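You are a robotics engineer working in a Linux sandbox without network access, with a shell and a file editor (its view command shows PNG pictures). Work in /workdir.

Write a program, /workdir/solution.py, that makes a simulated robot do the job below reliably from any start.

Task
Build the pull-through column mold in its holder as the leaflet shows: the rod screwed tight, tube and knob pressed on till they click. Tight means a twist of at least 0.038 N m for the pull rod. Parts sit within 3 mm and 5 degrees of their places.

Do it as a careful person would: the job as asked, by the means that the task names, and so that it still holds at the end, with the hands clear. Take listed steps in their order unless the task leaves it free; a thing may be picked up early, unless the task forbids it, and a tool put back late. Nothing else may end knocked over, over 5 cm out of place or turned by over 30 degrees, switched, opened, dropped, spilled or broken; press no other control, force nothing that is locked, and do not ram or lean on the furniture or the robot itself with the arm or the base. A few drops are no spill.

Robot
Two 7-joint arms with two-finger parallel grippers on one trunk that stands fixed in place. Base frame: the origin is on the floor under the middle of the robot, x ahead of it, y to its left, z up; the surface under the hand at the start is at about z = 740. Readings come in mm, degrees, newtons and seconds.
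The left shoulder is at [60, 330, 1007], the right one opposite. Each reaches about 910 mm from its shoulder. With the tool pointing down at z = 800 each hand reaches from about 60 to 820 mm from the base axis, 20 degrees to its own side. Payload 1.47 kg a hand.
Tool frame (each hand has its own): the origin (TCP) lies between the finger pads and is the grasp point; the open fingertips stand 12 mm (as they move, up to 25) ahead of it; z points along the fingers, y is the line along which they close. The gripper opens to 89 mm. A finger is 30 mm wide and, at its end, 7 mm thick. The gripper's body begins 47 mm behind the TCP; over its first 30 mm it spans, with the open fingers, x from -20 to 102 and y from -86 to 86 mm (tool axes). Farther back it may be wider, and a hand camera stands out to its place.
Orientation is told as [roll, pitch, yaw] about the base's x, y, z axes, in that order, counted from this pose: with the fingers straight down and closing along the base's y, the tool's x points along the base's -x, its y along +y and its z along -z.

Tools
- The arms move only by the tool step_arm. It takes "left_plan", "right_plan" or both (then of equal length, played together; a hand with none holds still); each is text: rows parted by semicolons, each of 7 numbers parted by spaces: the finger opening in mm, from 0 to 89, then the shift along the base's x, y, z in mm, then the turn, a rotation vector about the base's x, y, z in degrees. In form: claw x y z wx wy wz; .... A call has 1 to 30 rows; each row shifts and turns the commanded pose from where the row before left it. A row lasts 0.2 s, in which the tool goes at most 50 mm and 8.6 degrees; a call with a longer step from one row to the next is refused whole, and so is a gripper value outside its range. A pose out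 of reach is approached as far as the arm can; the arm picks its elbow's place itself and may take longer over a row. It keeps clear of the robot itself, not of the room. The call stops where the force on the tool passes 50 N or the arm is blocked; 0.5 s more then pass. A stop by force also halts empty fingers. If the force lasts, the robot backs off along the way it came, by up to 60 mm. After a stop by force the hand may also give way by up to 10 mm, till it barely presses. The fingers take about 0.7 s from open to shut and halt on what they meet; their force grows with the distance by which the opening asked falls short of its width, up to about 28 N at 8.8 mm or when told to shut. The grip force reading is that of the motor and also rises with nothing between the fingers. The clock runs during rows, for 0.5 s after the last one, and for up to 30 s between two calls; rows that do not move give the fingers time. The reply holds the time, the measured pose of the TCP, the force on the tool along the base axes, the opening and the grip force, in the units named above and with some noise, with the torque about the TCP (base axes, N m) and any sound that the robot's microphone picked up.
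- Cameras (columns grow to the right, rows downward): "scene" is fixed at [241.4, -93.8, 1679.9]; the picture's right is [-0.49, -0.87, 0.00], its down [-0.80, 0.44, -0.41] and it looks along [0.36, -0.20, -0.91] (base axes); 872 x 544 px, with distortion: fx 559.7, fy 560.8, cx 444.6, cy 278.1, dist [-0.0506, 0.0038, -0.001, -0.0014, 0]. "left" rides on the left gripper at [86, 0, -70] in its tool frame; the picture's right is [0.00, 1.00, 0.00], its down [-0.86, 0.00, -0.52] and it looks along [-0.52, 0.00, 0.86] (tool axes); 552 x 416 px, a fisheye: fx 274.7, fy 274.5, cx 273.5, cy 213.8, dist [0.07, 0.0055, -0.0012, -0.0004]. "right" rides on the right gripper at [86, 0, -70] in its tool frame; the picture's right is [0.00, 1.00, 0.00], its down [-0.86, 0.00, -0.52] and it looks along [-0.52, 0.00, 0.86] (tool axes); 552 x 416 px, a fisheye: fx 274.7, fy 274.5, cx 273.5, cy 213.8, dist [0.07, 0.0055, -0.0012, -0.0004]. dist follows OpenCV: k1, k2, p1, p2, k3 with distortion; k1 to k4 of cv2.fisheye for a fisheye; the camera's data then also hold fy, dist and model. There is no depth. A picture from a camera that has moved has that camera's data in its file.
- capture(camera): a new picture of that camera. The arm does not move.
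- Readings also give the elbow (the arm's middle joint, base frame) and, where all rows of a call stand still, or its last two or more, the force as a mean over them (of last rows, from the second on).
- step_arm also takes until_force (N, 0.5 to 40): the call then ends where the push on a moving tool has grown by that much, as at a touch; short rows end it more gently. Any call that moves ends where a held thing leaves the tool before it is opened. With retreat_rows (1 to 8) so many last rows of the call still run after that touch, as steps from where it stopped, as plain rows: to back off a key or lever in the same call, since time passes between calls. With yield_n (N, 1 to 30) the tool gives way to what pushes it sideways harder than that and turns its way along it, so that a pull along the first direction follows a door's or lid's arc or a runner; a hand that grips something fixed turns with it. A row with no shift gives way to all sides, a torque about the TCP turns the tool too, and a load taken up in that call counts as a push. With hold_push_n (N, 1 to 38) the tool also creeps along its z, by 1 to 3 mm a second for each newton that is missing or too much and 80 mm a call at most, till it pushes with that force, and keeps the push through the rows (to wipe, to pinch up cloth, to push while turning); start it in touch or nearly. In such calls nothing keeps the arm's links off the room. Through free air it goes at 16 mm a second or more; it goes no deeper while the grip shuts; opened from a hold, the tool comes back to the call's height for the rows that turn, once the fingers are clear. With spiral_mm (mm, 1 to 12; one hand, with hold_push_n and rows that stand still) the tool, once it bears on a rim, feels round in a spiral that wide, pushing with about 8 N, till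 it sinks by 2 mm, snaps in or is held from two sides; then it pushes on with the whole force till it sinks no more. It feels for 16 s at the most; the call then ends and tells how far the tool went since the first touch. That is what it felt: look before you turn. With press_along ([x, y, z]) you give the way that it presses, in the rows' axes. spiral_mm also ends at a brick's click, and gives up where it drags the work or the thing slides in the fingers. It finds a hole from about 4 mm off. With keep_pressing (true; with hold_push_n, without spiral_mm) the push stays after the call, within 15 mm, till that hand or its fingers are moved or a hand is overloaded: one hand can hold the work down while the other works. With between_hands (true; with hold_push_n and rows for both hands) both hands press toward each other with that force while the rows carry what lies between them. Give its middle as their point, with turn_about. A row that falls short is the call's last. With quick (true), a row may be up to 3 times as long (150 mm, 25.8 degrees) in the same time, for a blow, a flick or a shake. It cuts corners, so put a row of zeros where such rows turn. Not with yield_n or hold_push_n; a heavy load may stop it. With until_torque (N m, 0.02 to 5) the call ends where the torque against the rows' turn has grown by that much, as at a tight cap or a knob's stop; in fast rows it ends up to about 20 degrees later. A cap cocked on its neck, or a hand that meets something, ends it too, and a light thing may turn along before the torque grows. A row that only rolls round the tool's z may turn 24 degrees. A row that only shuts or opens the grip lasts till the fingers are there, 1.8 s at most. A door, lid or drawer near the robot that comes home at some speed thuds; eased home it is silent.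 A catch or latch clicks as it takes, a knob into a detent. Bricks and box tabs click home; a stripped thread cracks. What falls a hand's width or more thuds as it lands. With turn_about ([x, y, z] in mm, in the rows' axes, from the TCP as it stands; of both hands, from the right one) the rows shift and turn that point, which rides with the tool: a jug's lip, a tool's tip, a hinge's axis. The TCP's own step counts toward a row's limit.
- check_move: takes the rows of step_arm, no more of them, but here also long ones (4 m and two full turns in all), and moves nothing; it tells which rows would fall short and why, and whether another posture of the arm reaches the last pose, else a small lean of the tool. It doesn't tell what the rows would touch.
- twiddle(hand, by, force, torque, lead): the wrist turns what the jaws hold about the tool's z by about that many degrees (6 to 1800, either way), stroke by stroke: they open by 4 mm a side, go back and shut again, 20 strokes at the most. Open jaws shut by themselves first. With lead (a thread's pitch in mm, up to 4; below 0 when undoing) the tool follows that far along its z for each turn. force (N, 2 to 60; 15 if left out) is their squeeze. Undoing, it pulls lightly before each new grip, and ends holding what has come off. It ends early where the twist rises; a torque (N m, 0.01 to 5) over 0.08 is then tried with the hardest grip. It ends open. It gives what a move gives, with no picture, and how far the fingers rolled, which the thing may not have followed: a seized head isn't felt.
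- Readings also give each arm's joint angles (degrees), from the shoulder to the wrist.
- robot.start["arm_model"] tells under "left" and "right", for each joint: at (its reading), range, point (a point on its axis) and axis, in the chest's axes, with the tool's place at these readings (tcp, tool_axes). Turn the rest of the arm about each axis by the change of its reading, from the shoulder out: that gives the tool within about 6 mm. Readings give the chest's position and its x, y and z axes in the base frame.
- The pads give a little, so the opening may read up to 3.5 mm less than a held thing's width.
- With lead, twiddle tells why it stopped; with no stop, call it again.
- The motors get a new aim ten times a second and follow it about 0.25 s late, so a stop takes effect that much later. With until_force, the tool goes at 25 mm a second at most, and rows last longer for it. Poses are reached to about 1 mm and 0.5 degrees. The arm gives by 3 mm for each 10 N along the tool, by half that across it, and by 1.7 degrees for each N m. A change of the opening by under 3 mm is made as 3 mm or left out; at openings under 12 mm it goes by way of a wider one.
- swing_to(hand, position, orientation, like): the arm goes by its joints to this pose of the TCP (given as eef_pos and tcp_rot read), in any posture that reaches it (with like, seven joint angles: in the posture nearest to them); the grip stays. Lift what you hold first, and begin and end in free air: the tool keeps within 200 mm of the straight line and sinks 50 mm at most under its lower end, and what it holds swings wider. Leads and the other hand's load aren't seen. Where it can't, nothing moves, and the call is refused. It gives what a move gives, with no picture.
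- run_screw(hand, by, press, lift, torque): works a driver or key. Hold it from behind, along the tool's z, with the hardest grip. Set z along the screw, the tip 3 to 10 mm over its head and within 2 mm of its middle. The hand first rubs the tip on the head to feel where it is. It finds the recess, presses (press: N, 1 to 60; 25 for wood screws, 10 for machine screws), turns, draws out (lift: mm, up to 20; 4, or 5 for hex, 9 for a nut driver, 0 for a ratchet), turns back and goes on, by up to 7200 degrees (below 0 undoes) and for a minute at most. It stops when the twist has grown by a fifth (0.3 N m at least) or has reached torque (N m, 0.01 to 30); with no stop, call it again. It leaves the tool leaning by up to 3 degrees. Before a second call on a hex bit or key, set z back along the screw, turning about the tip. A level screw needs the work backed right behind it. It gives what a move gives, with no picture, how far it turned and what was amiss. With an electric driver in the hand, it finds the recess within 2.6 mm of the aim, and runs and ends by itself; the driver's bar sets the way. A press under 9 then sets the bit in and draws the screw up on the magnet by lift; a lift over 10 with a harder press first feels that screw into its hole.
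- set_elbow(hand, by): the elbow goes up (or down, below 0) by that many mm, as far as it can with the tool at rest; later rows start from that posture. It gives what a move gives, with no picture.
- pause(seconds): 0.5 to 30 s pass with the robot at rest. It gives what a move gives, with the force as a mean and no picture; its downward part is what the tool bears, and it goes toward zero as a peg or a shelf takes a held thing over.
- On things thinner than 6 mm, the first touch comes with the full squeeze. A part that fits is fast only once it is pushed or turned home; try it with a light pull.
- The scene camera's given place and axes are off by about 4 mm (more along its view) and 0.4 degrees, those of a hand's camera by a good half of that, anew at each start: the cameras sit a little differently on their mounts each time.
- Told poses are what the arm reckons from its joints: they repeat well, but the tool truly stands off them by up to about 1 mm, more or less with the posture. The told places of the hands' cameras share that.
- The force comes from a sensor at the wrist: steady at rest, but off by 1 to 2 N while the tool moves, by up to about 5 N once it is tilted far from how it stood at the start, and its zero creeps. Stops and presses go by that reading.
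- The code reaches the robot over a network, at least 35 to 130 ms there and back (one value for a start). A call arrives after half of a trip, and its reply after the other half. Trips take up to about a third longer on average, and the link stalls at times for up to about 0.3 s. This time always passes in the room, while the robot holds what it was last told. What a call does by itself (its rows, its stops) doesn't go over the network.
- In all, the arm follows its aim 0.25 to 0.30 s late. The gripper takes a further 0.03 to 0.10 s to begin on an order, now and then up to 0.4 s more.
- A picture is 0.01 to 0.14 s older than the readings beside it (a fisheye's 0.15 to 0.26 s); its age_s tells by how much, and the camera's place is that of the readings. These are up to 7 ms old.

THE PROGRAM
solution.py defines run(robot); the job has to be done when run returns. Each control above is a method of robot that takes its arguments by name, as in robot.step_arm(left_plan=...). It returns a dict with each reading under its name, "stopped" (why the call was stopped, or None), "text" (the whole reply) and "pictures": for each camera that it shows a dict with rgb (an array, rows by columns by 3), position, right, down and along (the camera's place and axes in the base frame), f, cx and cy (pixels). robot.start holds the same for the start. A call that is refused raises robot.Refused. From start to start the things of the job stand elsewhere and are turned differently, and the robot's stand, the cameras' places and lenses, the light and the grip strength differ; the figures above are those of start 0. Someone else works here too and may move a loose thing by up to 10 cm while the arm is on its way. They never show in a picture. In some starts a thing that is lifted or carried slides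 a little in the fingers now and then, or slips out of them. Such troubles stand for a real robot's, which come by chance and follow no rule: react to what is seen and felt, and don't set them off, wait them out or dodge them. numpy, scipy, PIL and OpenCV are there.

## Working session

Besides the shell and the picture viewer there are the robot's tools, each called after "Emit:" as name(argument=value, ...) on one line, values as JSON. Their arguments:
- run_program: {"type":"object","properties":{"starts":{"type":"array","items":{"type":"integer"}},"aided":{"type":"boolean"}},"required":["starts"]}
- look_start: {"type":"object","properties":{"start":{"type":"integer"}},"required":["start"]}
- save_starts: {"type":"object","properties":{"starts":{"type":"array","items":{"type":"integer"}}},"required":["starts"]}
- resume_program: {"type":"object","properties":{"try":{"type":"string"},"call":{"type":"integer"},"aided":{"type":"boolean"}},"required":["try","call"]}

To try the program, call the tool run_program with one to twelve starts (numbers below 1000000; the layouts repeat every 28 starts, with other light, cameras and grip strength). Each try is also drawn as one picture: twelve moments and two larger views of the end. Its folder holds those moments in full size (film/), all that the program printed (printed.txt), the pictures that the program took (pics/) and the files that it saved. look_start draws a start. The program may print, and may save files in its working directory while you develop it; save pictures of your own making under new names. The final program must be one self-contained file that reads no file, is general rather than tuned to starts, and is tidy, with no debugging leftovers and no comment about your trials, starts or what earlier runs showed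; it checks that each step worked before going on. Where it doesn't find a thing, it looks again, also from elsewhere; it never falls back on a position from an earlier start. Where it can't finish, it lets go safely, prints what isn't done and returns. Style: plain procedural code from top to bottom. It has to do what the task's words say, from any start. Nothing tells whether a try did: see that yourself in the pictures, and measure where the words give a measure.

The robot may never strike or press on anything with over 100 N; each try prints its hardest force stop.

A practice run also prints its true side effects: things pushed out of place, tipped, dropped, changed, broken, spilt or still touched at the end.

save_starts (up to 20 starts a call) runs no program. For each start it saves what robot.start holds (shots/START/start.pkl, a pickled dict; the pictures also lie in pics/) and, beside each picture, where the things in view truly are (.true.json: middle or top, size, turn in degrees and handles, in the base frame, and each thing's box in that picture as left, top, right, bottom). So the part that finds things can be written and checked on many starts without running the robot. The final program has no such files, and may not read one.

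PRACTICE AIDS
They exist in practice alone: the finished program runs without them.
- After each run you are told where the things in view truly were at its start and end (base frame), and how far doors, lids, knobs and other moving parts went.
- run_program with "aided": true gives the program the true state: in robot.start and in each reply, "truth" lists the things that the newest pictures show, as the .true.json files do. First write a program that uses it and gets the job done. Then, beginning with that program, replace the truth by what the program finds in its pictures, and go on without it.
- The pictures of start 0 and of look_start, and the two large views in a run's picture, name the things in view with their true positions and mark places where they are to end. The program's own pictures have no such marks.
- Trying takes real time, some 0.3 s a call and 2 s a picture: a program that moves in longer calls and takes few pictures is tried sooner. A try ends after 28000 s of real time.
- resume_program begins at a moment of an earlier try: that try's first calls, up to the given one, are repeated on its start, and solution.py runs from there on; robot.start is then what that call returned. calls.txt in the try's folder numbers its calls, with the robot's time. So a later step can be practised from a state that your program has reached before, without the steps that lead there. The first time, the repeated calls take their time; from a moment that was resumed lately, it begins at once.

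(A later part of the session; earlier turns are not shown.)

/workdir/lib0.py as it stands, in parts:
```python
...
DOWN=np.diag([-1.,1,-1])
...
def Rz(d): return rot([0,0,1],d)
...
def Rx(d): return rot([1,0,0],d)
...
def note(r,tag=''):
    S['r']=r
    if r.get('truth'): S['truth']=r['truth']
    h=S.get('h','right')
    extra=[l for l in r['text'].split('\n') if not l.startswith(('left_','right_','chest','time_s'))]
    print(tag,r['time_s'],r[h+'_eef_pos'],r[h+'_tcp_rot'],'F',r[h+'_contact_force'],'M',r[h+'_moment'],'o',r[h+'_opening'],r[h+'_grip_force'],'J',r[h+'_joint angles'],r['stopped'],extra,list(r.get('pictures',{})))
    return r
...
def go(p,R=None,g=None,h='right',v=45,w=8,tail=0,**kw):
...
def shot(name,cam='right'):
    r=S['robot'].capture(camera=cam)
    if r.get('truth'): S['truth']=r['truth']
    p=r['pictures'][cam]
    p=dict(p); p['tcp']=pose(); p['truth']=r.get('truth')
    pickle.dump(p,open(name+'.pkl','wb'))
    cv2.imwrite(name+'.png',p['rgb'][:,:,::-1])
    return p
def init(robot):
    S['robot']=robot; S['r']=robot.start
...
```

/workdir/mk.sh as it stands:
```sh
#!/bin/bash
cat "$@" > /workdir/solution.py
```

Emit:
run_program(starts=[0], aided=true)

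```text
start 0: the program ran to its end; ended at 46 s after 34 calls; force stops 0; side effects: none; picture: runs/004_start0/film.png
truly, at the start (base frame, mm): foot cup middle [464.0, -240.0, 752.0], turned 70.0 degrees; pattern screen middle [739.0, -302.0, 750.0], turned 38.0 degrees; guide lid middle [616.0, -412.0, 748.0], turned 88.0 degrees; pouring cone middle [472.0, -429.0, 762.0], turned 146.0 degrees; pull rod middle [715.0, -413.0, 821.0], turned 72.0 degrees; square tube middle [669.0, -52.0, 765.0], turned -28.0 degrees; pull knob middle [706.0, -186.0, 751.0], turned 46.0 degrees; dripper middle [533.0, 60.0, 752.0], turned 90.0 degrees; bottle cap middle [593.0, 30.0, 755.0], turned 90.0 degrees; dripper middle [533.0, 120.0, 752.0], turned 90.0 degrees; bottle cap middle [658.0, 30.0, 755.0], turned 90.0 degrees; dripper middle [533.0, 180.0, 752.0], turned 90.0 degrees; bottle cap middle [723.0, 30.0, 755.0], turned 90.0 degrees; parts block middle [705.0, -443.0, 755.0], turned -108.0 degrees
truly, at the end (base frame, mm): foot cup middle [464.0, -240.0, 752.0], turned 70.0 degrees; pattern screen middle [739.0, -302.0, 750.0], turned 38.0 degrees; guide lid middle [616.0, -412.0, 748.0], turned 88.0 degrees; pouring cone middle [472.0, -429.0, 762.0], turned 146.0 degrees; pull rod middle [715.0, -413.0, 821.0], turned 72.0 degrees; square tube middle [669.0, -52.0, 765.0], turned -28.0 degrees; pull knob middle [706.0, -186.0, 751.0], turned 46.0 degrees; parts block middle [705.0, -443.0, 755.0], turned -108.0 degrees; column mold leaflet middle [916.0, -283.0, 873.0], turned -92.0 degrees; dripper middle [533.0, 180.0, 752.0], turned 90.0 degrees; rosemary scent bottle middle [548.0, 395.0, 788.0], turned -87.0 degrees; dripper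 middle [533.0, 120.0, 752.0], turned 90.0 degrees; dripper middle [533.0, 60.0, 752.0], turned 90.0 degrees; spearmint scent bottle middle [638.0, 415.0, 788.0], turned -86.0 degrees; bottle cap middle [593.0, 30.0, 755.0], turned 90.0 degrees
.0] F [0.1, -0.3, 0.0] M [0.04, 0.01, 0.0] o 88.8 0.0 J [-132.6, -61.5, 121.2, 73.0, 51.8, 72.8, 168.5] None ["right joints allow a turn about the tool's z of: [10.0, -360.0]"] []
go 33.8 [695.4, -186.0, 959.8] [0.0, -0.1, 0.2] F [0.3, 0.2, 0.4] M [-0.03, 0.03, 0.01] o 88.8 0.0 J [-135.8, -53.6, 116.7, 60.9, 45.9, 88.4, 172.7] None ["right joints allow a turn about the tool's z of: [0.0, -360.0]"] []
go 35.3 [666.3, -81.0, 958.8] [0.1, 0.0, 0.4] F [0.3, -0.5, 0.2] M [0.04, 0.03, 0.0] o 88.8 0.1 J [-125.3, -77.0, 74.7, 56.8, 87.3, 109.7, 175.3] None ['right hand out of reach, approached as far as the arm can: row 4 (row 4: joint 7 at its end (1 is at the shoulder); short by 31.0 mm and 0.0 degrees)', "right joints allow a turn about the tool's z of: [0.0, -350.0]"] []
go 37.0 [659.2, -52.6, 820.6] [0.0, 0.0, -0.1] F [-0.2, -0.2, 0.2] M [0.03, -0.03, 0.0] o 88.8 0.0 J [-116.9, -89.4, 80.8, 68.4, 92.8, 98.8, 174.9] None ["right joints allow a turn about the tool's z of: [0.0, -350.0]"] []
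go 38.1 [658.7, -51.5, 867.1] [-0.3, -0.3, 0.4] F [0.1, 0.1, -0.1] M [-0.03, 0.02, 0.0] o 88.8 0.0 J [-118.3, -87.0, 76.1, 65.9, 92.7, 103.7, 175.3] None ['right hand out of reach, approached as far as the arm can: row 2 (row 2: joint 7 at its end (1 is at the shoulder); short by 24.0 mm and 0.0 degrees)', "right joints allow a turn about the tool's z of: [0.0, -350.0]"] []
go 39.8 [609.4, -280.2, 959.9] [0.3, 0.1, 0.1] F [0.1, 0.1, -0.1] M [-0.02, 0.0, 0.0] o 88.8 0.0 J [-121.4, -81.7, 67.9, 91.7, 80.5, 111.7, 143.3] None ["right joints allow a turn about the tool's z of: [30.0, -340.0]"] []
go 41.6 [610.0, -279.6, 820.0] [0.1, 0.1, 0.1] F [-0.3, 0.1, 0.1] M [-0.01, -0.04, 0.0] o 88.8 0.1 J [-116.4, -93.4, 78.9, 101.6, 91.1, 101.6, 142.4] None ["right joints allow a turn about the tool's z of: [30.0, -320.0]"] []
go 43.0 [610.0, -280.6, 959.4] [-0.4, 0.1, -0.5] F [0.2, 0.2, 0.0] M [-0.02, 0.02, 0.0] o 88.8 0.1 J [-121.4, -82.0, 67.8, 91.6, 80.4, 111.6, 144.0] None ["right joints allow a turn about the tool's z of: [30.0, -350.0]"] []
go 44.7 [694.1, -443.3, 960.0] [0.0, -0.1, -0.1] F [-0.4, -0.2, -0.3] M [0.01, -0.05, 0.0] o 88.8 0.1 J [-154.2, -76.0, 76.2, 61.9, 83.7, 108.5, 141.2] None ["right joints allow a turn about the tool's z of: [30.0, -320.0]"] []
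go 45.6 [695.5, -441.7, 959.8] [0.0, 0.0, 0.2] F [0.0, 0.0, 0.0] M [0.0, 0.0, 0.0] o 88.8 0.1 J [-154.4, -76.0, 76.3, 61.3, 83.8, 108.5, 141.4] None ["right joints allow a turn about the tool's z of: [30.0, -320.0]"] []
```

```bash
cd /workdir; ls runs/004_start0 runs/004_start0/*/ | head -80; head -c 7000 runs/004_start0/printed.txt | tail -c 4800; cat runs/004_start0/calls.txt | head -10
```

```text
runs/004_start0:
calls.txt
film
film.png
foot_cup.pkl
foot_cup.png
guide_lid.pkl
guide_lid.png
holder.pkl
holder.png
over.pkl
over.png
parts_block.pkl
parts_block.png
pattern_screen.pkl
pattern_screen.png
pics
pouring_cone.pkl
pouring_cone.png
printed.txt
pull_knob.pkl
pull_knob.png
solution.py
square_tube.pkl
square_tube.png

runs/004_start0/film/:
00_0s.png
01_7s.png
02_7s.png
03_13s.png
04_18s.png
05_24s.png
06_24s.png
07_30s.png
08_35s.png
09_42s.png
10_42s.png
11_46s.png

runs/004_start0/pics/:
000_left.json
000_left.png
000_right.json
000_right.png
000_scene.json
000_scene.png
003_right.json
003_right.png
007_right.json
007_right.png
012_right.json
012_right.png
017_right.json
017_right.png
022_right.json
022_right.png
027_right.json
027_right.png
032_right.json
032_right.png
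037_right.json
037_right.png
040_right.json
040_right.png
8 [450.0, -301.6, 1050.4] [-0.1, -0.1, 0.1] F [0.0, 0.0, 0.1] M [0.01, 0.0, 0.0] o 88.8 0.0 J [-59.0, -30.3, 50.0, 119.8, 22.9, 81.3, 163.2] None ["right joints allow a turn about the tool's z of: [50.0, -360.0]"] []
time_s: 4.8
left_eef_pos: [420.2, 249.3, 1099.3]
left_tcp_rot: [0.0, 0.0, 0.0]
left_contact_force: [-0.1, 0.0, 0.5]
left_moment: [-0.01, -0.01, 0.0]
left_opening: 88.8
left_grip_force: 0.0
left_joint angles: [12.8, -20.7, -0.1, 115.9, -0.1, 84.9, -167.3]
left_elbow: [7.3, 342.2, 1300.0]
right_eef_pos: [450.0, -301.6, 1050.4]
right_tcp_rot: [-0.1, -0.1, 0.1]
right_contact_force: [0.0, 0.0, 0.1]
right_moment: [0.01, 0.0, 0.0]
right_opening: 88.8
right_grip_force: 0.0
right_joint angles: [-59.0, -30.3, 50.0, 119.8, 22.9, 81.3, 163.2]
right_elbow: [33.0, -208.0, 1276.8]
right joints allow a turn about the tool's z of: [50.0, -360.0]
chest position: [-0.1, 0.2, 1006.9]
chest axes: [[1.0, 0.0, 0.0], [0.0, 1.0, 0.0], [0.0, 0.0, 1.0]]
go 6.8 [454.1, -238.8, 959.6] [0.0, 0.0, 0.0] F [0.1, 0.3, 0.3] M [-0.03, 0.0, 0.0] o 88.8 0.1 J [-61.2, -32.2, 64.7, 129.1, 31.1, 69.1, 167.5] None ["right joints allow a turn about the tool's z of: [30.0, -360.0]"] []
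go 8.6 [453.6, -240.5, 821.1] [-0.1, 0.0, 0.0] F [0.0, 0.2, 0.0] M [-0.03, 0.01, 0.01] o 88.8 0.0 J [-81.6, -29.2, 94.6, 139.1, 41.8, 46.7, 162.1] None ["right joints allow a turn about the tool's z of: [20.0, -360.0]"] []
go 10.1 [453.8, -239.8, 959.5] [0.0, -0.1, 0.0] F [0.1, -0.2, -0.1] M [0.03, 0.01, 0.0] o 88.8 0.0 J [-62.9, -34.3, 65.5, 129.1, 33.0, 70.0, 165.8] None ["right joints allow a turn about the tool's z of: [30.0, -360.0]"] []
go 12.9 [728.7, -301.3, 959.9] [0.1, 0.2, -0.1] F [-0.2, -0.1, 0.0] M [0.02, -0.03, 0.0] o 88.8 0.1 J [-152.6, -57.3, 119.1, 50.1, 47.5, 92.1, 165.4] None ["right joints allow a turn about the tool's z of: [10.0, -350.0]"] []
go 14.7 [729.4, -302.3, 819.8] [0.1, 0.2, -0.1] F [0.0, -0.4, 0.0] M [0.06, 0.0, 0.0] o 88.8 0.1 J [-147.1, -64.0, 122.6, 65.8, 51.6, 75.1, 160.3] None ["right joints allow a turn about the tool's z of: [20.0, -350.0]"] []
go 16.2 [728.7, -301.2, 959.5] [0.0, -0.3, 0.3] F [-0.1, 0.3, -0.4] M [-0.03, -0.01, 0.01] o 88.8 0.1 J [-151.8, -56.5, 119.7, 52.0, 46.5, 90.5, 164.7] None ["right joints allow a turn about the tool's z of: [10.0, -350.0]"] []
go 18.3 [607.2, -411.9, 960.1] [0.0, 0.2, -0.1] F [-0.3, 0.1, 0.2] M [-0.02, -0.04, 0.0] o 88.8 0.0 J [-132.3, -38.4, 105.6, 95.0, 37.8, 76.6, 147.1] None ["right joints allow a turn about the tool's z of: [40.0, -340.0]"] []
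go 20.8 [605.5, -413.2, 820.6] [-0.2, -0.1, -0.1] F [0.0, 0.0, 0.0] M [0.01, 0.0, 0.0] o 88.8 0.0 J [-135.7, -47.6, 115.7, 104.8, 49.3, 61.0, 140.5] None ["right joints allow a turn about the tool's z of: [40.0, -340.0]"] []
go 22.3 [605.1, -411.4, 959.3] [0.0, 0.1, 0.0] F [0.0, 0.4, -0.4] M [-0.06, 0.01, 0.0] o 88.8 0.1 J [-131.7, -37.7, 105.6, 95.9, 37.4, 75.9, 147.2] None ["right joints allow a turn about the tool's z of: [40.0, -340.0]"] []
go 23.6 [462.3, -429.7, 960.5] [0.1, -0.4, 0.0] F [-0.1, 0.0, 0.1] M [-0.01, -0.02, 0.0] o 88.8 0.0 J [-92.0, -32.7, 67.7, 127.3, 32.6, 69.5, 139.6] None ["right joints allow a turn about the tool's z of: [60.0, -340.0]"] []
go 25.4 [462.0, -428.4, 820.6] [0.3, 0.3, 0.0] F [0.1, -0.2, 0.1] M [0.02, 0.0, 0.0] o 88.8 0.0 J [-112.7, -27.4, 98.6, 137.0, 39.4, 46.3, 137.3] None ["right joints allow a turn about the tool's z of: [50.0, -330.0]"] []
go 26.8 [461.3, -428.9, 959.6] [-0.3, -0.2, 0.0] F [-0.1, -0.2, -0.4] M [0.01, -0.02, 0.0] o 88.8 0.1 J [-90.9, -32.0, 67.4, 127.6, 31.5, 68.8, 140.6] None ["right joints allow a turn about the tool's z of: [60.0, -340.0]"] []
go 29.7 [695.8, -186.4, 961.1] [0.2, 0.3, -0.1] F [0.1, 0.1, -0.2] M [-0.01, 0.0, 0.0] o 88.8 0.0 J [-136.7, -53.8, 117.0, 59.7, 46.2, 89.3, 173.1] None ["right joints allow a turn about the tool's z of: [0.0, -360.0]"] []
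go 32.3 [697.2, -185.2, 820.0] [-0.1, 0.0, 0.0] F [0.1, -0.3, 0.0] M [0.04, 0.01, 0.0] o 88.8 0.0 J [-132.6, -61.5, 121.2, 73.0, 51.8, 72.8, 168.5] None ["right joints allow a turn about the tool's z of: [10.0, -360.0]"] []
go 33.8 [695.4, -186.0, 959.8] [0.0, -0.1, 0.2] F [0.3, 0.2, 0.4] M [-0.03, 0.03, 0.01] o 88.8 0.0 J [-135.8, -53.6, 116.7, 60.9, 45.9, 88.4, 172.7] None ["right joints allow a turn about the tool's z of: [0.0, -360.0]"] []
go 35.3 [666.3, -81.0, 958.8] [0.1, 0.0, 0.4] F [0.3, -0.5, 0.2] M [0.04, 0.03, 0.0] o 88.8 0.1 J [-125.3, -77.0, 74.7, 56.8, 87.3, 109.7, 175.3] None ['right hand out of reach, approached as far as the arm can: row 4 (row 4: joint 7 at its end (1 is at the shoulder); short by 31.0 mm and 0.0 degrees)', "right joints allow a turn about the tool's z of: [0.0, -350.0]"] []
go 37.0 [659.2, -52.6, 820.6] [0.0, 0.0, -0.1] F [-0.2, -0.2, 0.2] M [0.03, -0.03, 0.0] o 88.8 0.0 J [-116.91 2.5 s step_arm
2 4.8 s step_arm
3 4.9 s capture
4 6.8 s step_arm
5 8.6 s step_arm
6 8.7 s capture
7 10.1 s step_arm
8 12.9 s step_arm
9 14.7 s step_arm
10 14.7 s capture
```

View /workdir/runs/004_start0/film.png

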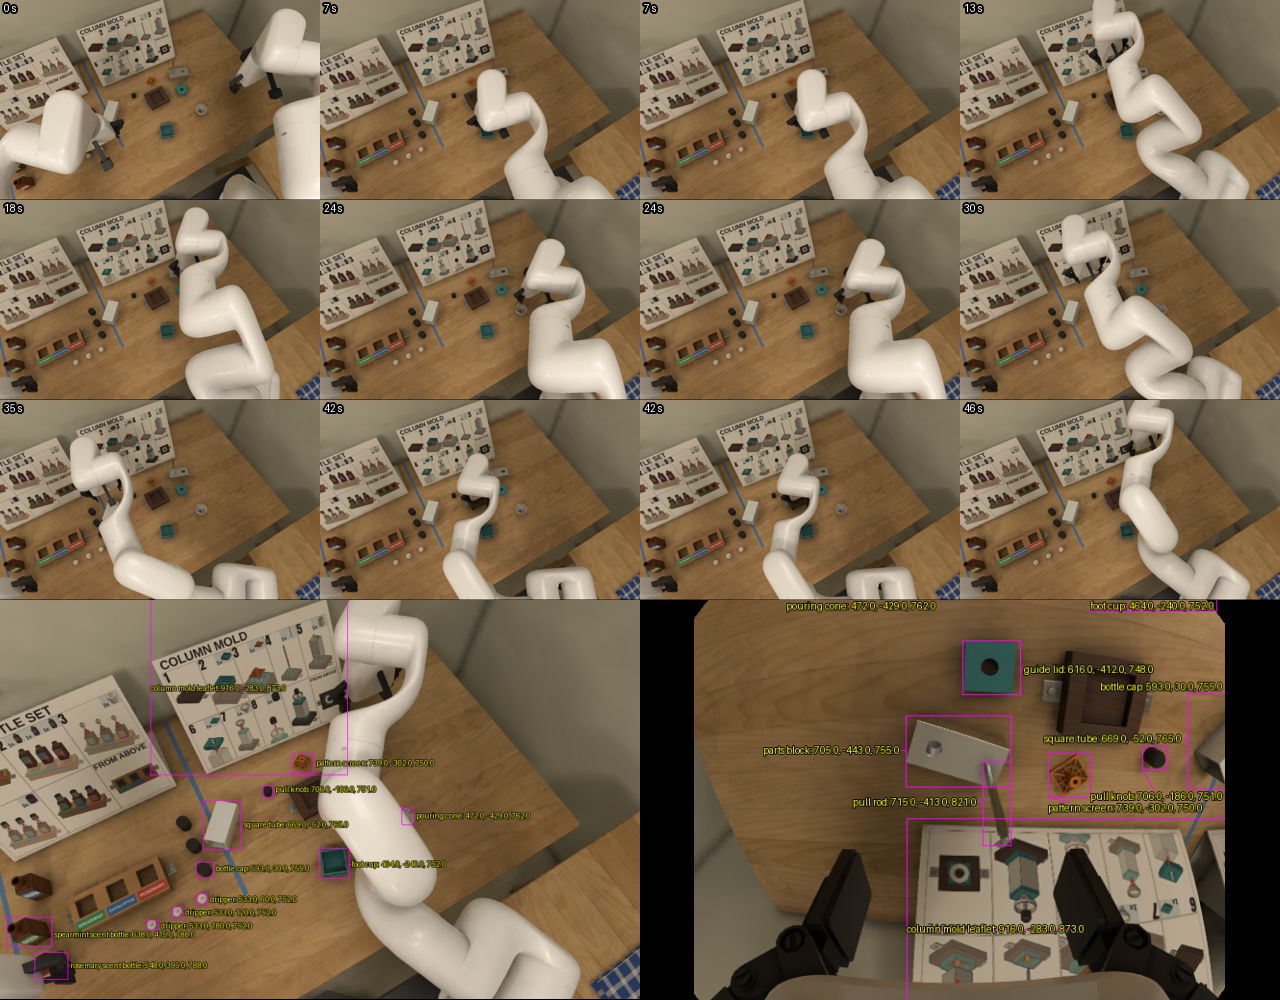

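```bash
cd /workdir/runs/004_start0; python3 -c "
import cv2,numpy as np
n='over foot_cup pattern_screen guide_lid pouring_cone pull_knob square_tube holder parts_block'.split()
ims=[cv2.imread(x+'.png') for x in n]
cv2.imwrite('/workdir/w/a.png',np.vstack([np.hstack(ims[k:k+3]) for k in range(0,9,3)]))
ims=[cv2.resize(cv2.imread(x+'.png')[90:290,176:376],None,fx=2.7,fy=2.7,interpolation=cv2.INTER_CUBIC) for x in n[1:6]+n[7:8]]
cv2.imwrite('/workdir/w/b.png',np.vstack([np.hstack(ims[k:k+3]) for k in range(0,6,3)]))
"
```

```text
(no output)
```

View /workdir/w/a.png

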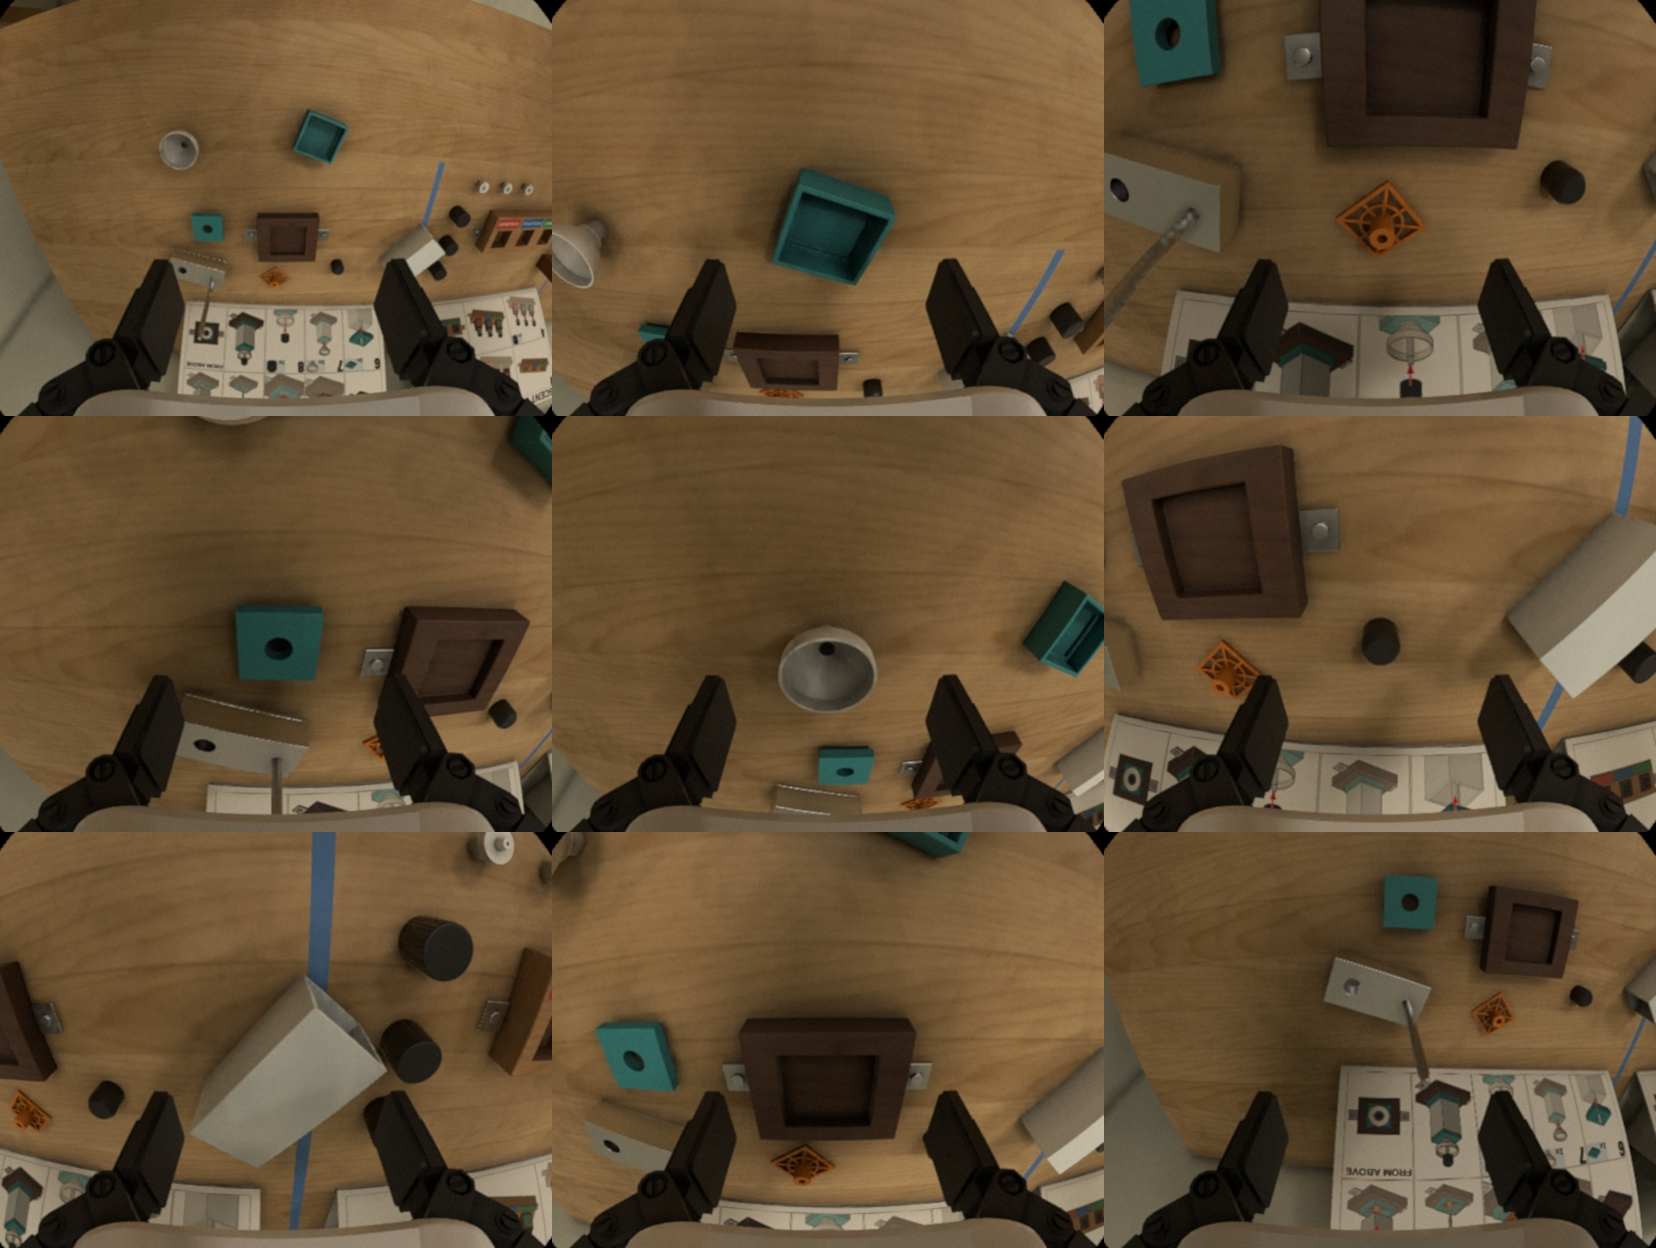

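```bash
cd /workdir; cat > e2.py <<'E'
def look_from(campos,target,yaw_hint=None):
    # tool pose so that camera at campos looks at target, camera above the fingers
    a=np.array(target,float)-campos; a/=np.linalg.norm(a)
    return a
def run(robot):
    init(robot)
    go([420,250,1100],DOWN,h='left')
    go([450,-300,1000],Rz(90)@DOWN)
    r=robot.check_move(right_plan='89 400 0 -200 0 0 0;89 -200 0 0 0 0 90')
    print(r.keys() if hasattr(r,'keys') else r); print(r['text'])
    go([350,-330,800],Rz(90)@DOWN)
    for g in [89,75,60,50,40,25,12,0]:
        go([350,-330,775],Rz(90)@DOWN,g=g,tail=5)
        shot(f'fing{g}')
        go([350,-330,740],Rz(90)@DOWN,v=2,until_force=3)
        note(robot.pause(seconds=0.6),'pause')
    go([350,-330,950],Rz(90)@DOWN,g=89)
    # calibration views of the holder
    H=np.array([650,-292,755.])
    k=0
    for yaw in [0,90,180,270]:
        R=Rz(yaw)@DOWN
        go([H[0],H[1],980],R,tail=2)
        shot(f'cal{k}');k+=1
        if yaw in (0,180):
            go([H[0],H[1],830],R,tail=3)
            shot(f'cal{k}');k+=1
            go([H[0],H[1],980],R)
    go([450,-300,1000],Rz(90)@DOWN)
    for n,c in [('cup',[464,-240,752]),('cone',[472,-429,762])]:
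        c=np.array(c,float)
        for yaw in [20,110]:
            R=Rz(yaw)@DOWN
            go([c[0],c[1],880],R)
            p=c+R@np.array([-50,0,0]);p[2]=c[2]+45
            go(p,R,tail=3); shot(f'{n}{yaw}a')
            p=c+R@np.array([0,0,0]);p[2]=c[2]+45
            go(p,R,tail=3); shot(f'{n}{yaw}b')
            p=c+R@np.array([70,0,0]);p[2]=c[2]+45
            go(p,R,tail=3); shot(f'{n}{yaw}c')
            go([c[0],c[1],880],R)
    # gripper seen from the left camera
    go([480,-150,900],DOWN)
    go([480,170,1000],Rx(-50)@Rz(-90)@DOWN,h='left',tail=2)
    shot('grip0','left')
    go([480,-150,900],Rz(90)@DOWN,tail=2)
    shot('grip90','left')
    go([480,-150,900],Rz(180)@DOWN,tail=2)
    shot('grip180','left')
    go([480,-150,900],Rz(270)@DOWN,g=30,tail=2)
    shot('grip270','left')
E
./mk.sh lib0.py e2.py
cat > cam.py <<'E'
import numpy as np, cv2, pickle
def axes(p): return np.array([p['right'],p['down'],p['along']],float)
def project(p,X):
    X=np.asarray(X,float); Y=(X-p['position'])@axes(p).T
    k=p['dist']
    if p['model']=='fisheye':
        r=np.hypot(Y[...,0],Y[...,1]); th=np.arctan2(r,Y[...,2]); t2=th*th
        s=th*(1+t2*(k[0]+t2*(k[1]+t2*(k[2]+t2*k[3]))))/np.maximum(r,1e-9)
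        return np.stack([p['cx']+p['f']*s*Y[...,0],p['cy']+p['fy']*s*Y[...,1]],-1)
    x=Y[...,0]/Y[...,2];y=Y[...,1]/Y[...,2];r2=x*x+y*y
    d=1+k[0]*r2+k[1]*r2*r2+k[4]*r2**3
    return np.stack([p['cx']+p['f']*(x*d+2*k[2]*x*y+k[3]*(r2+2*x*x)),p['cy']+p['fy']*(y*d+k[2]*(r2+2*y*y)+2*k[3]*x*y)],-1)
def ray(p,uv):
    uv=np.asarray(uv,float);k=p['dist']
    x=(uv[...,0]-p['cx'])/p['f'];y=(uv[...,1]-p['cy'])/p['fy'];rd=np.hypot(x,y);th=rd.copy()
    for _ in range(10):
        t2=th*th; th=rd/(1+t2*(k[0]+t2*(k[1]+t2*(k[2]+t2*k[3]))))
    s=np.sin(th)/np.maximum(rd,1e-9)
    return np.stack([x*s,y*s,np.cos(th)],-1)@axes(p)
def view(p,c,right,down,half,res=0.2):
    """perspective-correct resampling on a plane through c"""
    u=np.arange(-half[0],half[0],res);v=np.arange(-half[1],half[1],res)
    U,V=np.meshgrid(u,v)
    X=np.array(c,float)+U[...,None]*np.array(right,float)+V[...,None]*np.array(down,float)
    uv=project(p,X).astype(np.float32)
    return cv2.remap(p['rgb'],uv[...,0],uv[...,1],cv2.INTER_CUBIC)
def load(f): return pickle.load(open(f,'rb'))
E
```

```text
(no output)
```

Emit:
run_program(starts=[0], aided=true)

```text
start 0: the program ran to its end; ended at 122 s after 93 calls; force stops 0; side effects: none; picture: runs/005_start0/film.png
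truly, at the start (base frame, mm): foot cup middle [464.0, -240.0, 752.0], turned 70.0 degrees; pattern screen middle [739.0, -302.0, 750.0], turned 38.0 degrees; guide lid middle [616.0, -412.0, 748.0], turned 88.0 degrees; pouring cone middle [472.0, -429.0, 762.0], turned 146.0 degrees; pull rod middle [715.0, -413.0, 821.0], turned 72.0 degrees; square tube middle [669.0, -52.0, 765.0], turned -28.0 degrees; pull knob middle [706.0, -186.0, 751.0], turned 46.0 degrees; dripper middle [533.0, 60.0, 752.0], turned 90.0 degrees; bottle cap middle [593.0, 30.0, 755.0], turned 90.0 degrees; dripper middle [533.0, 120.0, 752.0], turned 90.0 degrees; bottle cap middle [658.0, 30.0, 755.0], turned 90.0 degrees; dripper middle [533.0, 180.0, 752.0], turned 90.0 degrees; bottle cap middle [723.0, 30.0, 755.0], turned 90.0 degrees; parts block middle [705.0, -443.0, 755.0], turned -108.0 degrees
truly, at the end (base frame, mm): foot cup middle [464.0, -240.0, 752.0], turned 70.0 degrees; pattern screen middle [739.0, -302.0, 750.0], turned 38.0 degrees; guide lid middle [616.0, -412.0, 748.0], turned 88.0 degrees; pouring cone middle [502.0, -480.0, 757.0], turned 161.0 degrees; pull rod middle [715.0, -413.0, 821.0], turned 72.0 degrees; square tube middle [669.0, -52.0, 765.0], turned -28.0 degrees; pull knob middle [706.0, -186.0, 751.0], turned 46.0 degrees; bottle cap middle [593.0, 30.0, 755.0], turned 90.0 degrees; dripper middle [533.0, 60.0, 752.0], turned 90.0 degrees; dripper middle [533.0, 180.0, 752.0], turned 90.0 degrees; bottle cap middle [658.0, 30.0, 755.0], turned 90.0 degrees; dripper middle [533.0, 120.0, 752.0], turned 90.0 degrees; bottle cap middle [723.0, 30.0, 755.0], turned 90.0 degrees; spearmint scent bottle middle [638.0, 415.0, 788.0], turned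 -86.0 degrees; parts block middle [705.0, -443.0, 755.0], turned -108.0 degrees; eucalyptus scent bottle middle [733.0, 385.0, 788.0], turned -96.0 degrees
t 7 at its end (1 is at the shoulder); short by 7.0 mm and 7.0 degrees)', "right joints allow a turn about the tool's z of: [350.0, 0.0]"] []
go 105.6 [471.7, -429.2, 879.2] [0.0, 0.2, 35.9] F [0.0, 0.0, -0.1] M [0.0, -0.01, 0.0] o 88.8 0.1 J [-83.8, 104.2, 115.6, 126.7, -86.5, 119.1, -175.3] None ['right hand out of reach, approached as far as the arm can: row 1 (row 1: joint 7 at its end (1 is at the shoulder); short by 10.0 mm and 7.0 degrees)', "right joints allow a turn about the tool's z of: [350.0, 0.0]"] []
go 106.4 [471.7, -429.2, 879.2] [0.0, 0.2, 35.9] F [-0.1, 0.0, -0.1] M [-0.01, -0.02, 0.0] o 88.8 0.1 J [-83.8, 104.2, 115.6, 126.7, -86.5, 119.1, -175.3] None ['right hand out of reach, approached as far as the arm can: row 1 (row 1: joint 7 at its end (1 is at the shoulder); short by 0.0 mm and 7.0 degrees)', "right joints allow a turn about the tool's z of: [350.0, 0.0]"] []
go 109.2 [480.6, -151.1, 901.2] [0.0, 0.0, 0.0] F [0.0, 0.3, -0.2] M [-0.04, -0.01, 0.0] o 88.8 0.0 J [-47.5, 88.2, 110.2, 118.9, -78.3, 106.7, -106.6] None ["right joints allow a turn about the tool's z of: [320.0, -70.0]"] []
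go 112.5 [480.6, -151.1, 901.2] [0.0, 0.0, 0.0] F [-0.3, 0.0, -0.2] M [-0.01, -0.04, 0.0] o 88.8 0.0 J [-47.5, 88.2, 110.2, 118.9, -78.3, 106.7, -106.6] None ['left hand out of reach, approached as far as the arm can: row 10 (row 10: joint 2, 7 at its end (1 is at the shoulder); short by 7.0 mm and 5.0 degrees)', "left joints allow a turn about the tool's z of: [0.0, -360.0]"] []
go 115.9 [479.1, -149.5, 899.5] [0.0, 0.3, 70.6] F [0.1, 0.0, -0.1] M [0.0, 0.01, 0.0] o 88.8 0.1 J [-39.8, 103.9, 119.6, 118.5, -88.8, 122.8, -175.3] None ['right hand out of reach, approached as far as the arm can: row 10 (row 10: joint 7 at its end (1 is at the shoulder); short by 1.0 mm and 4.0 degrees)', "right joints allow a turn about the tool's z of: [350.0, 0.0]"] []
go 116.7 [479.1, -149.6, 899.6] [0.0, 0.3, 70.6] F [0.2, 0.0, -0.2] M [0.0, 0.02, 0.0] o 88.8 0.0 J [-39.8, 103.9, 119.6, 118.5, -88.8, 122.8, -175.3] None ['right hand out of reach, approached as far as the arm can: row 1 (row 1: joint 7 at its end (1 is at the shoulder); short by 0.0 mm and 8.0 degrees)', "right joints allow a turn about the tool's z of: [350.0, 0.0]"] []
go 121.9 [479.0, -149.8, 899.8] [0.0, -0.3, -90.0] F [-0.2, 0.0, -0.2] M [0.0, -0.03, 0.01] o 29.6 0.0 J [-45.7, 92.0, 112.2, 118.9, -80.8, 110.6, -15.6] None ["right joints allow a turn about the tool's z of: [190.0, -160.0]"] []
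```

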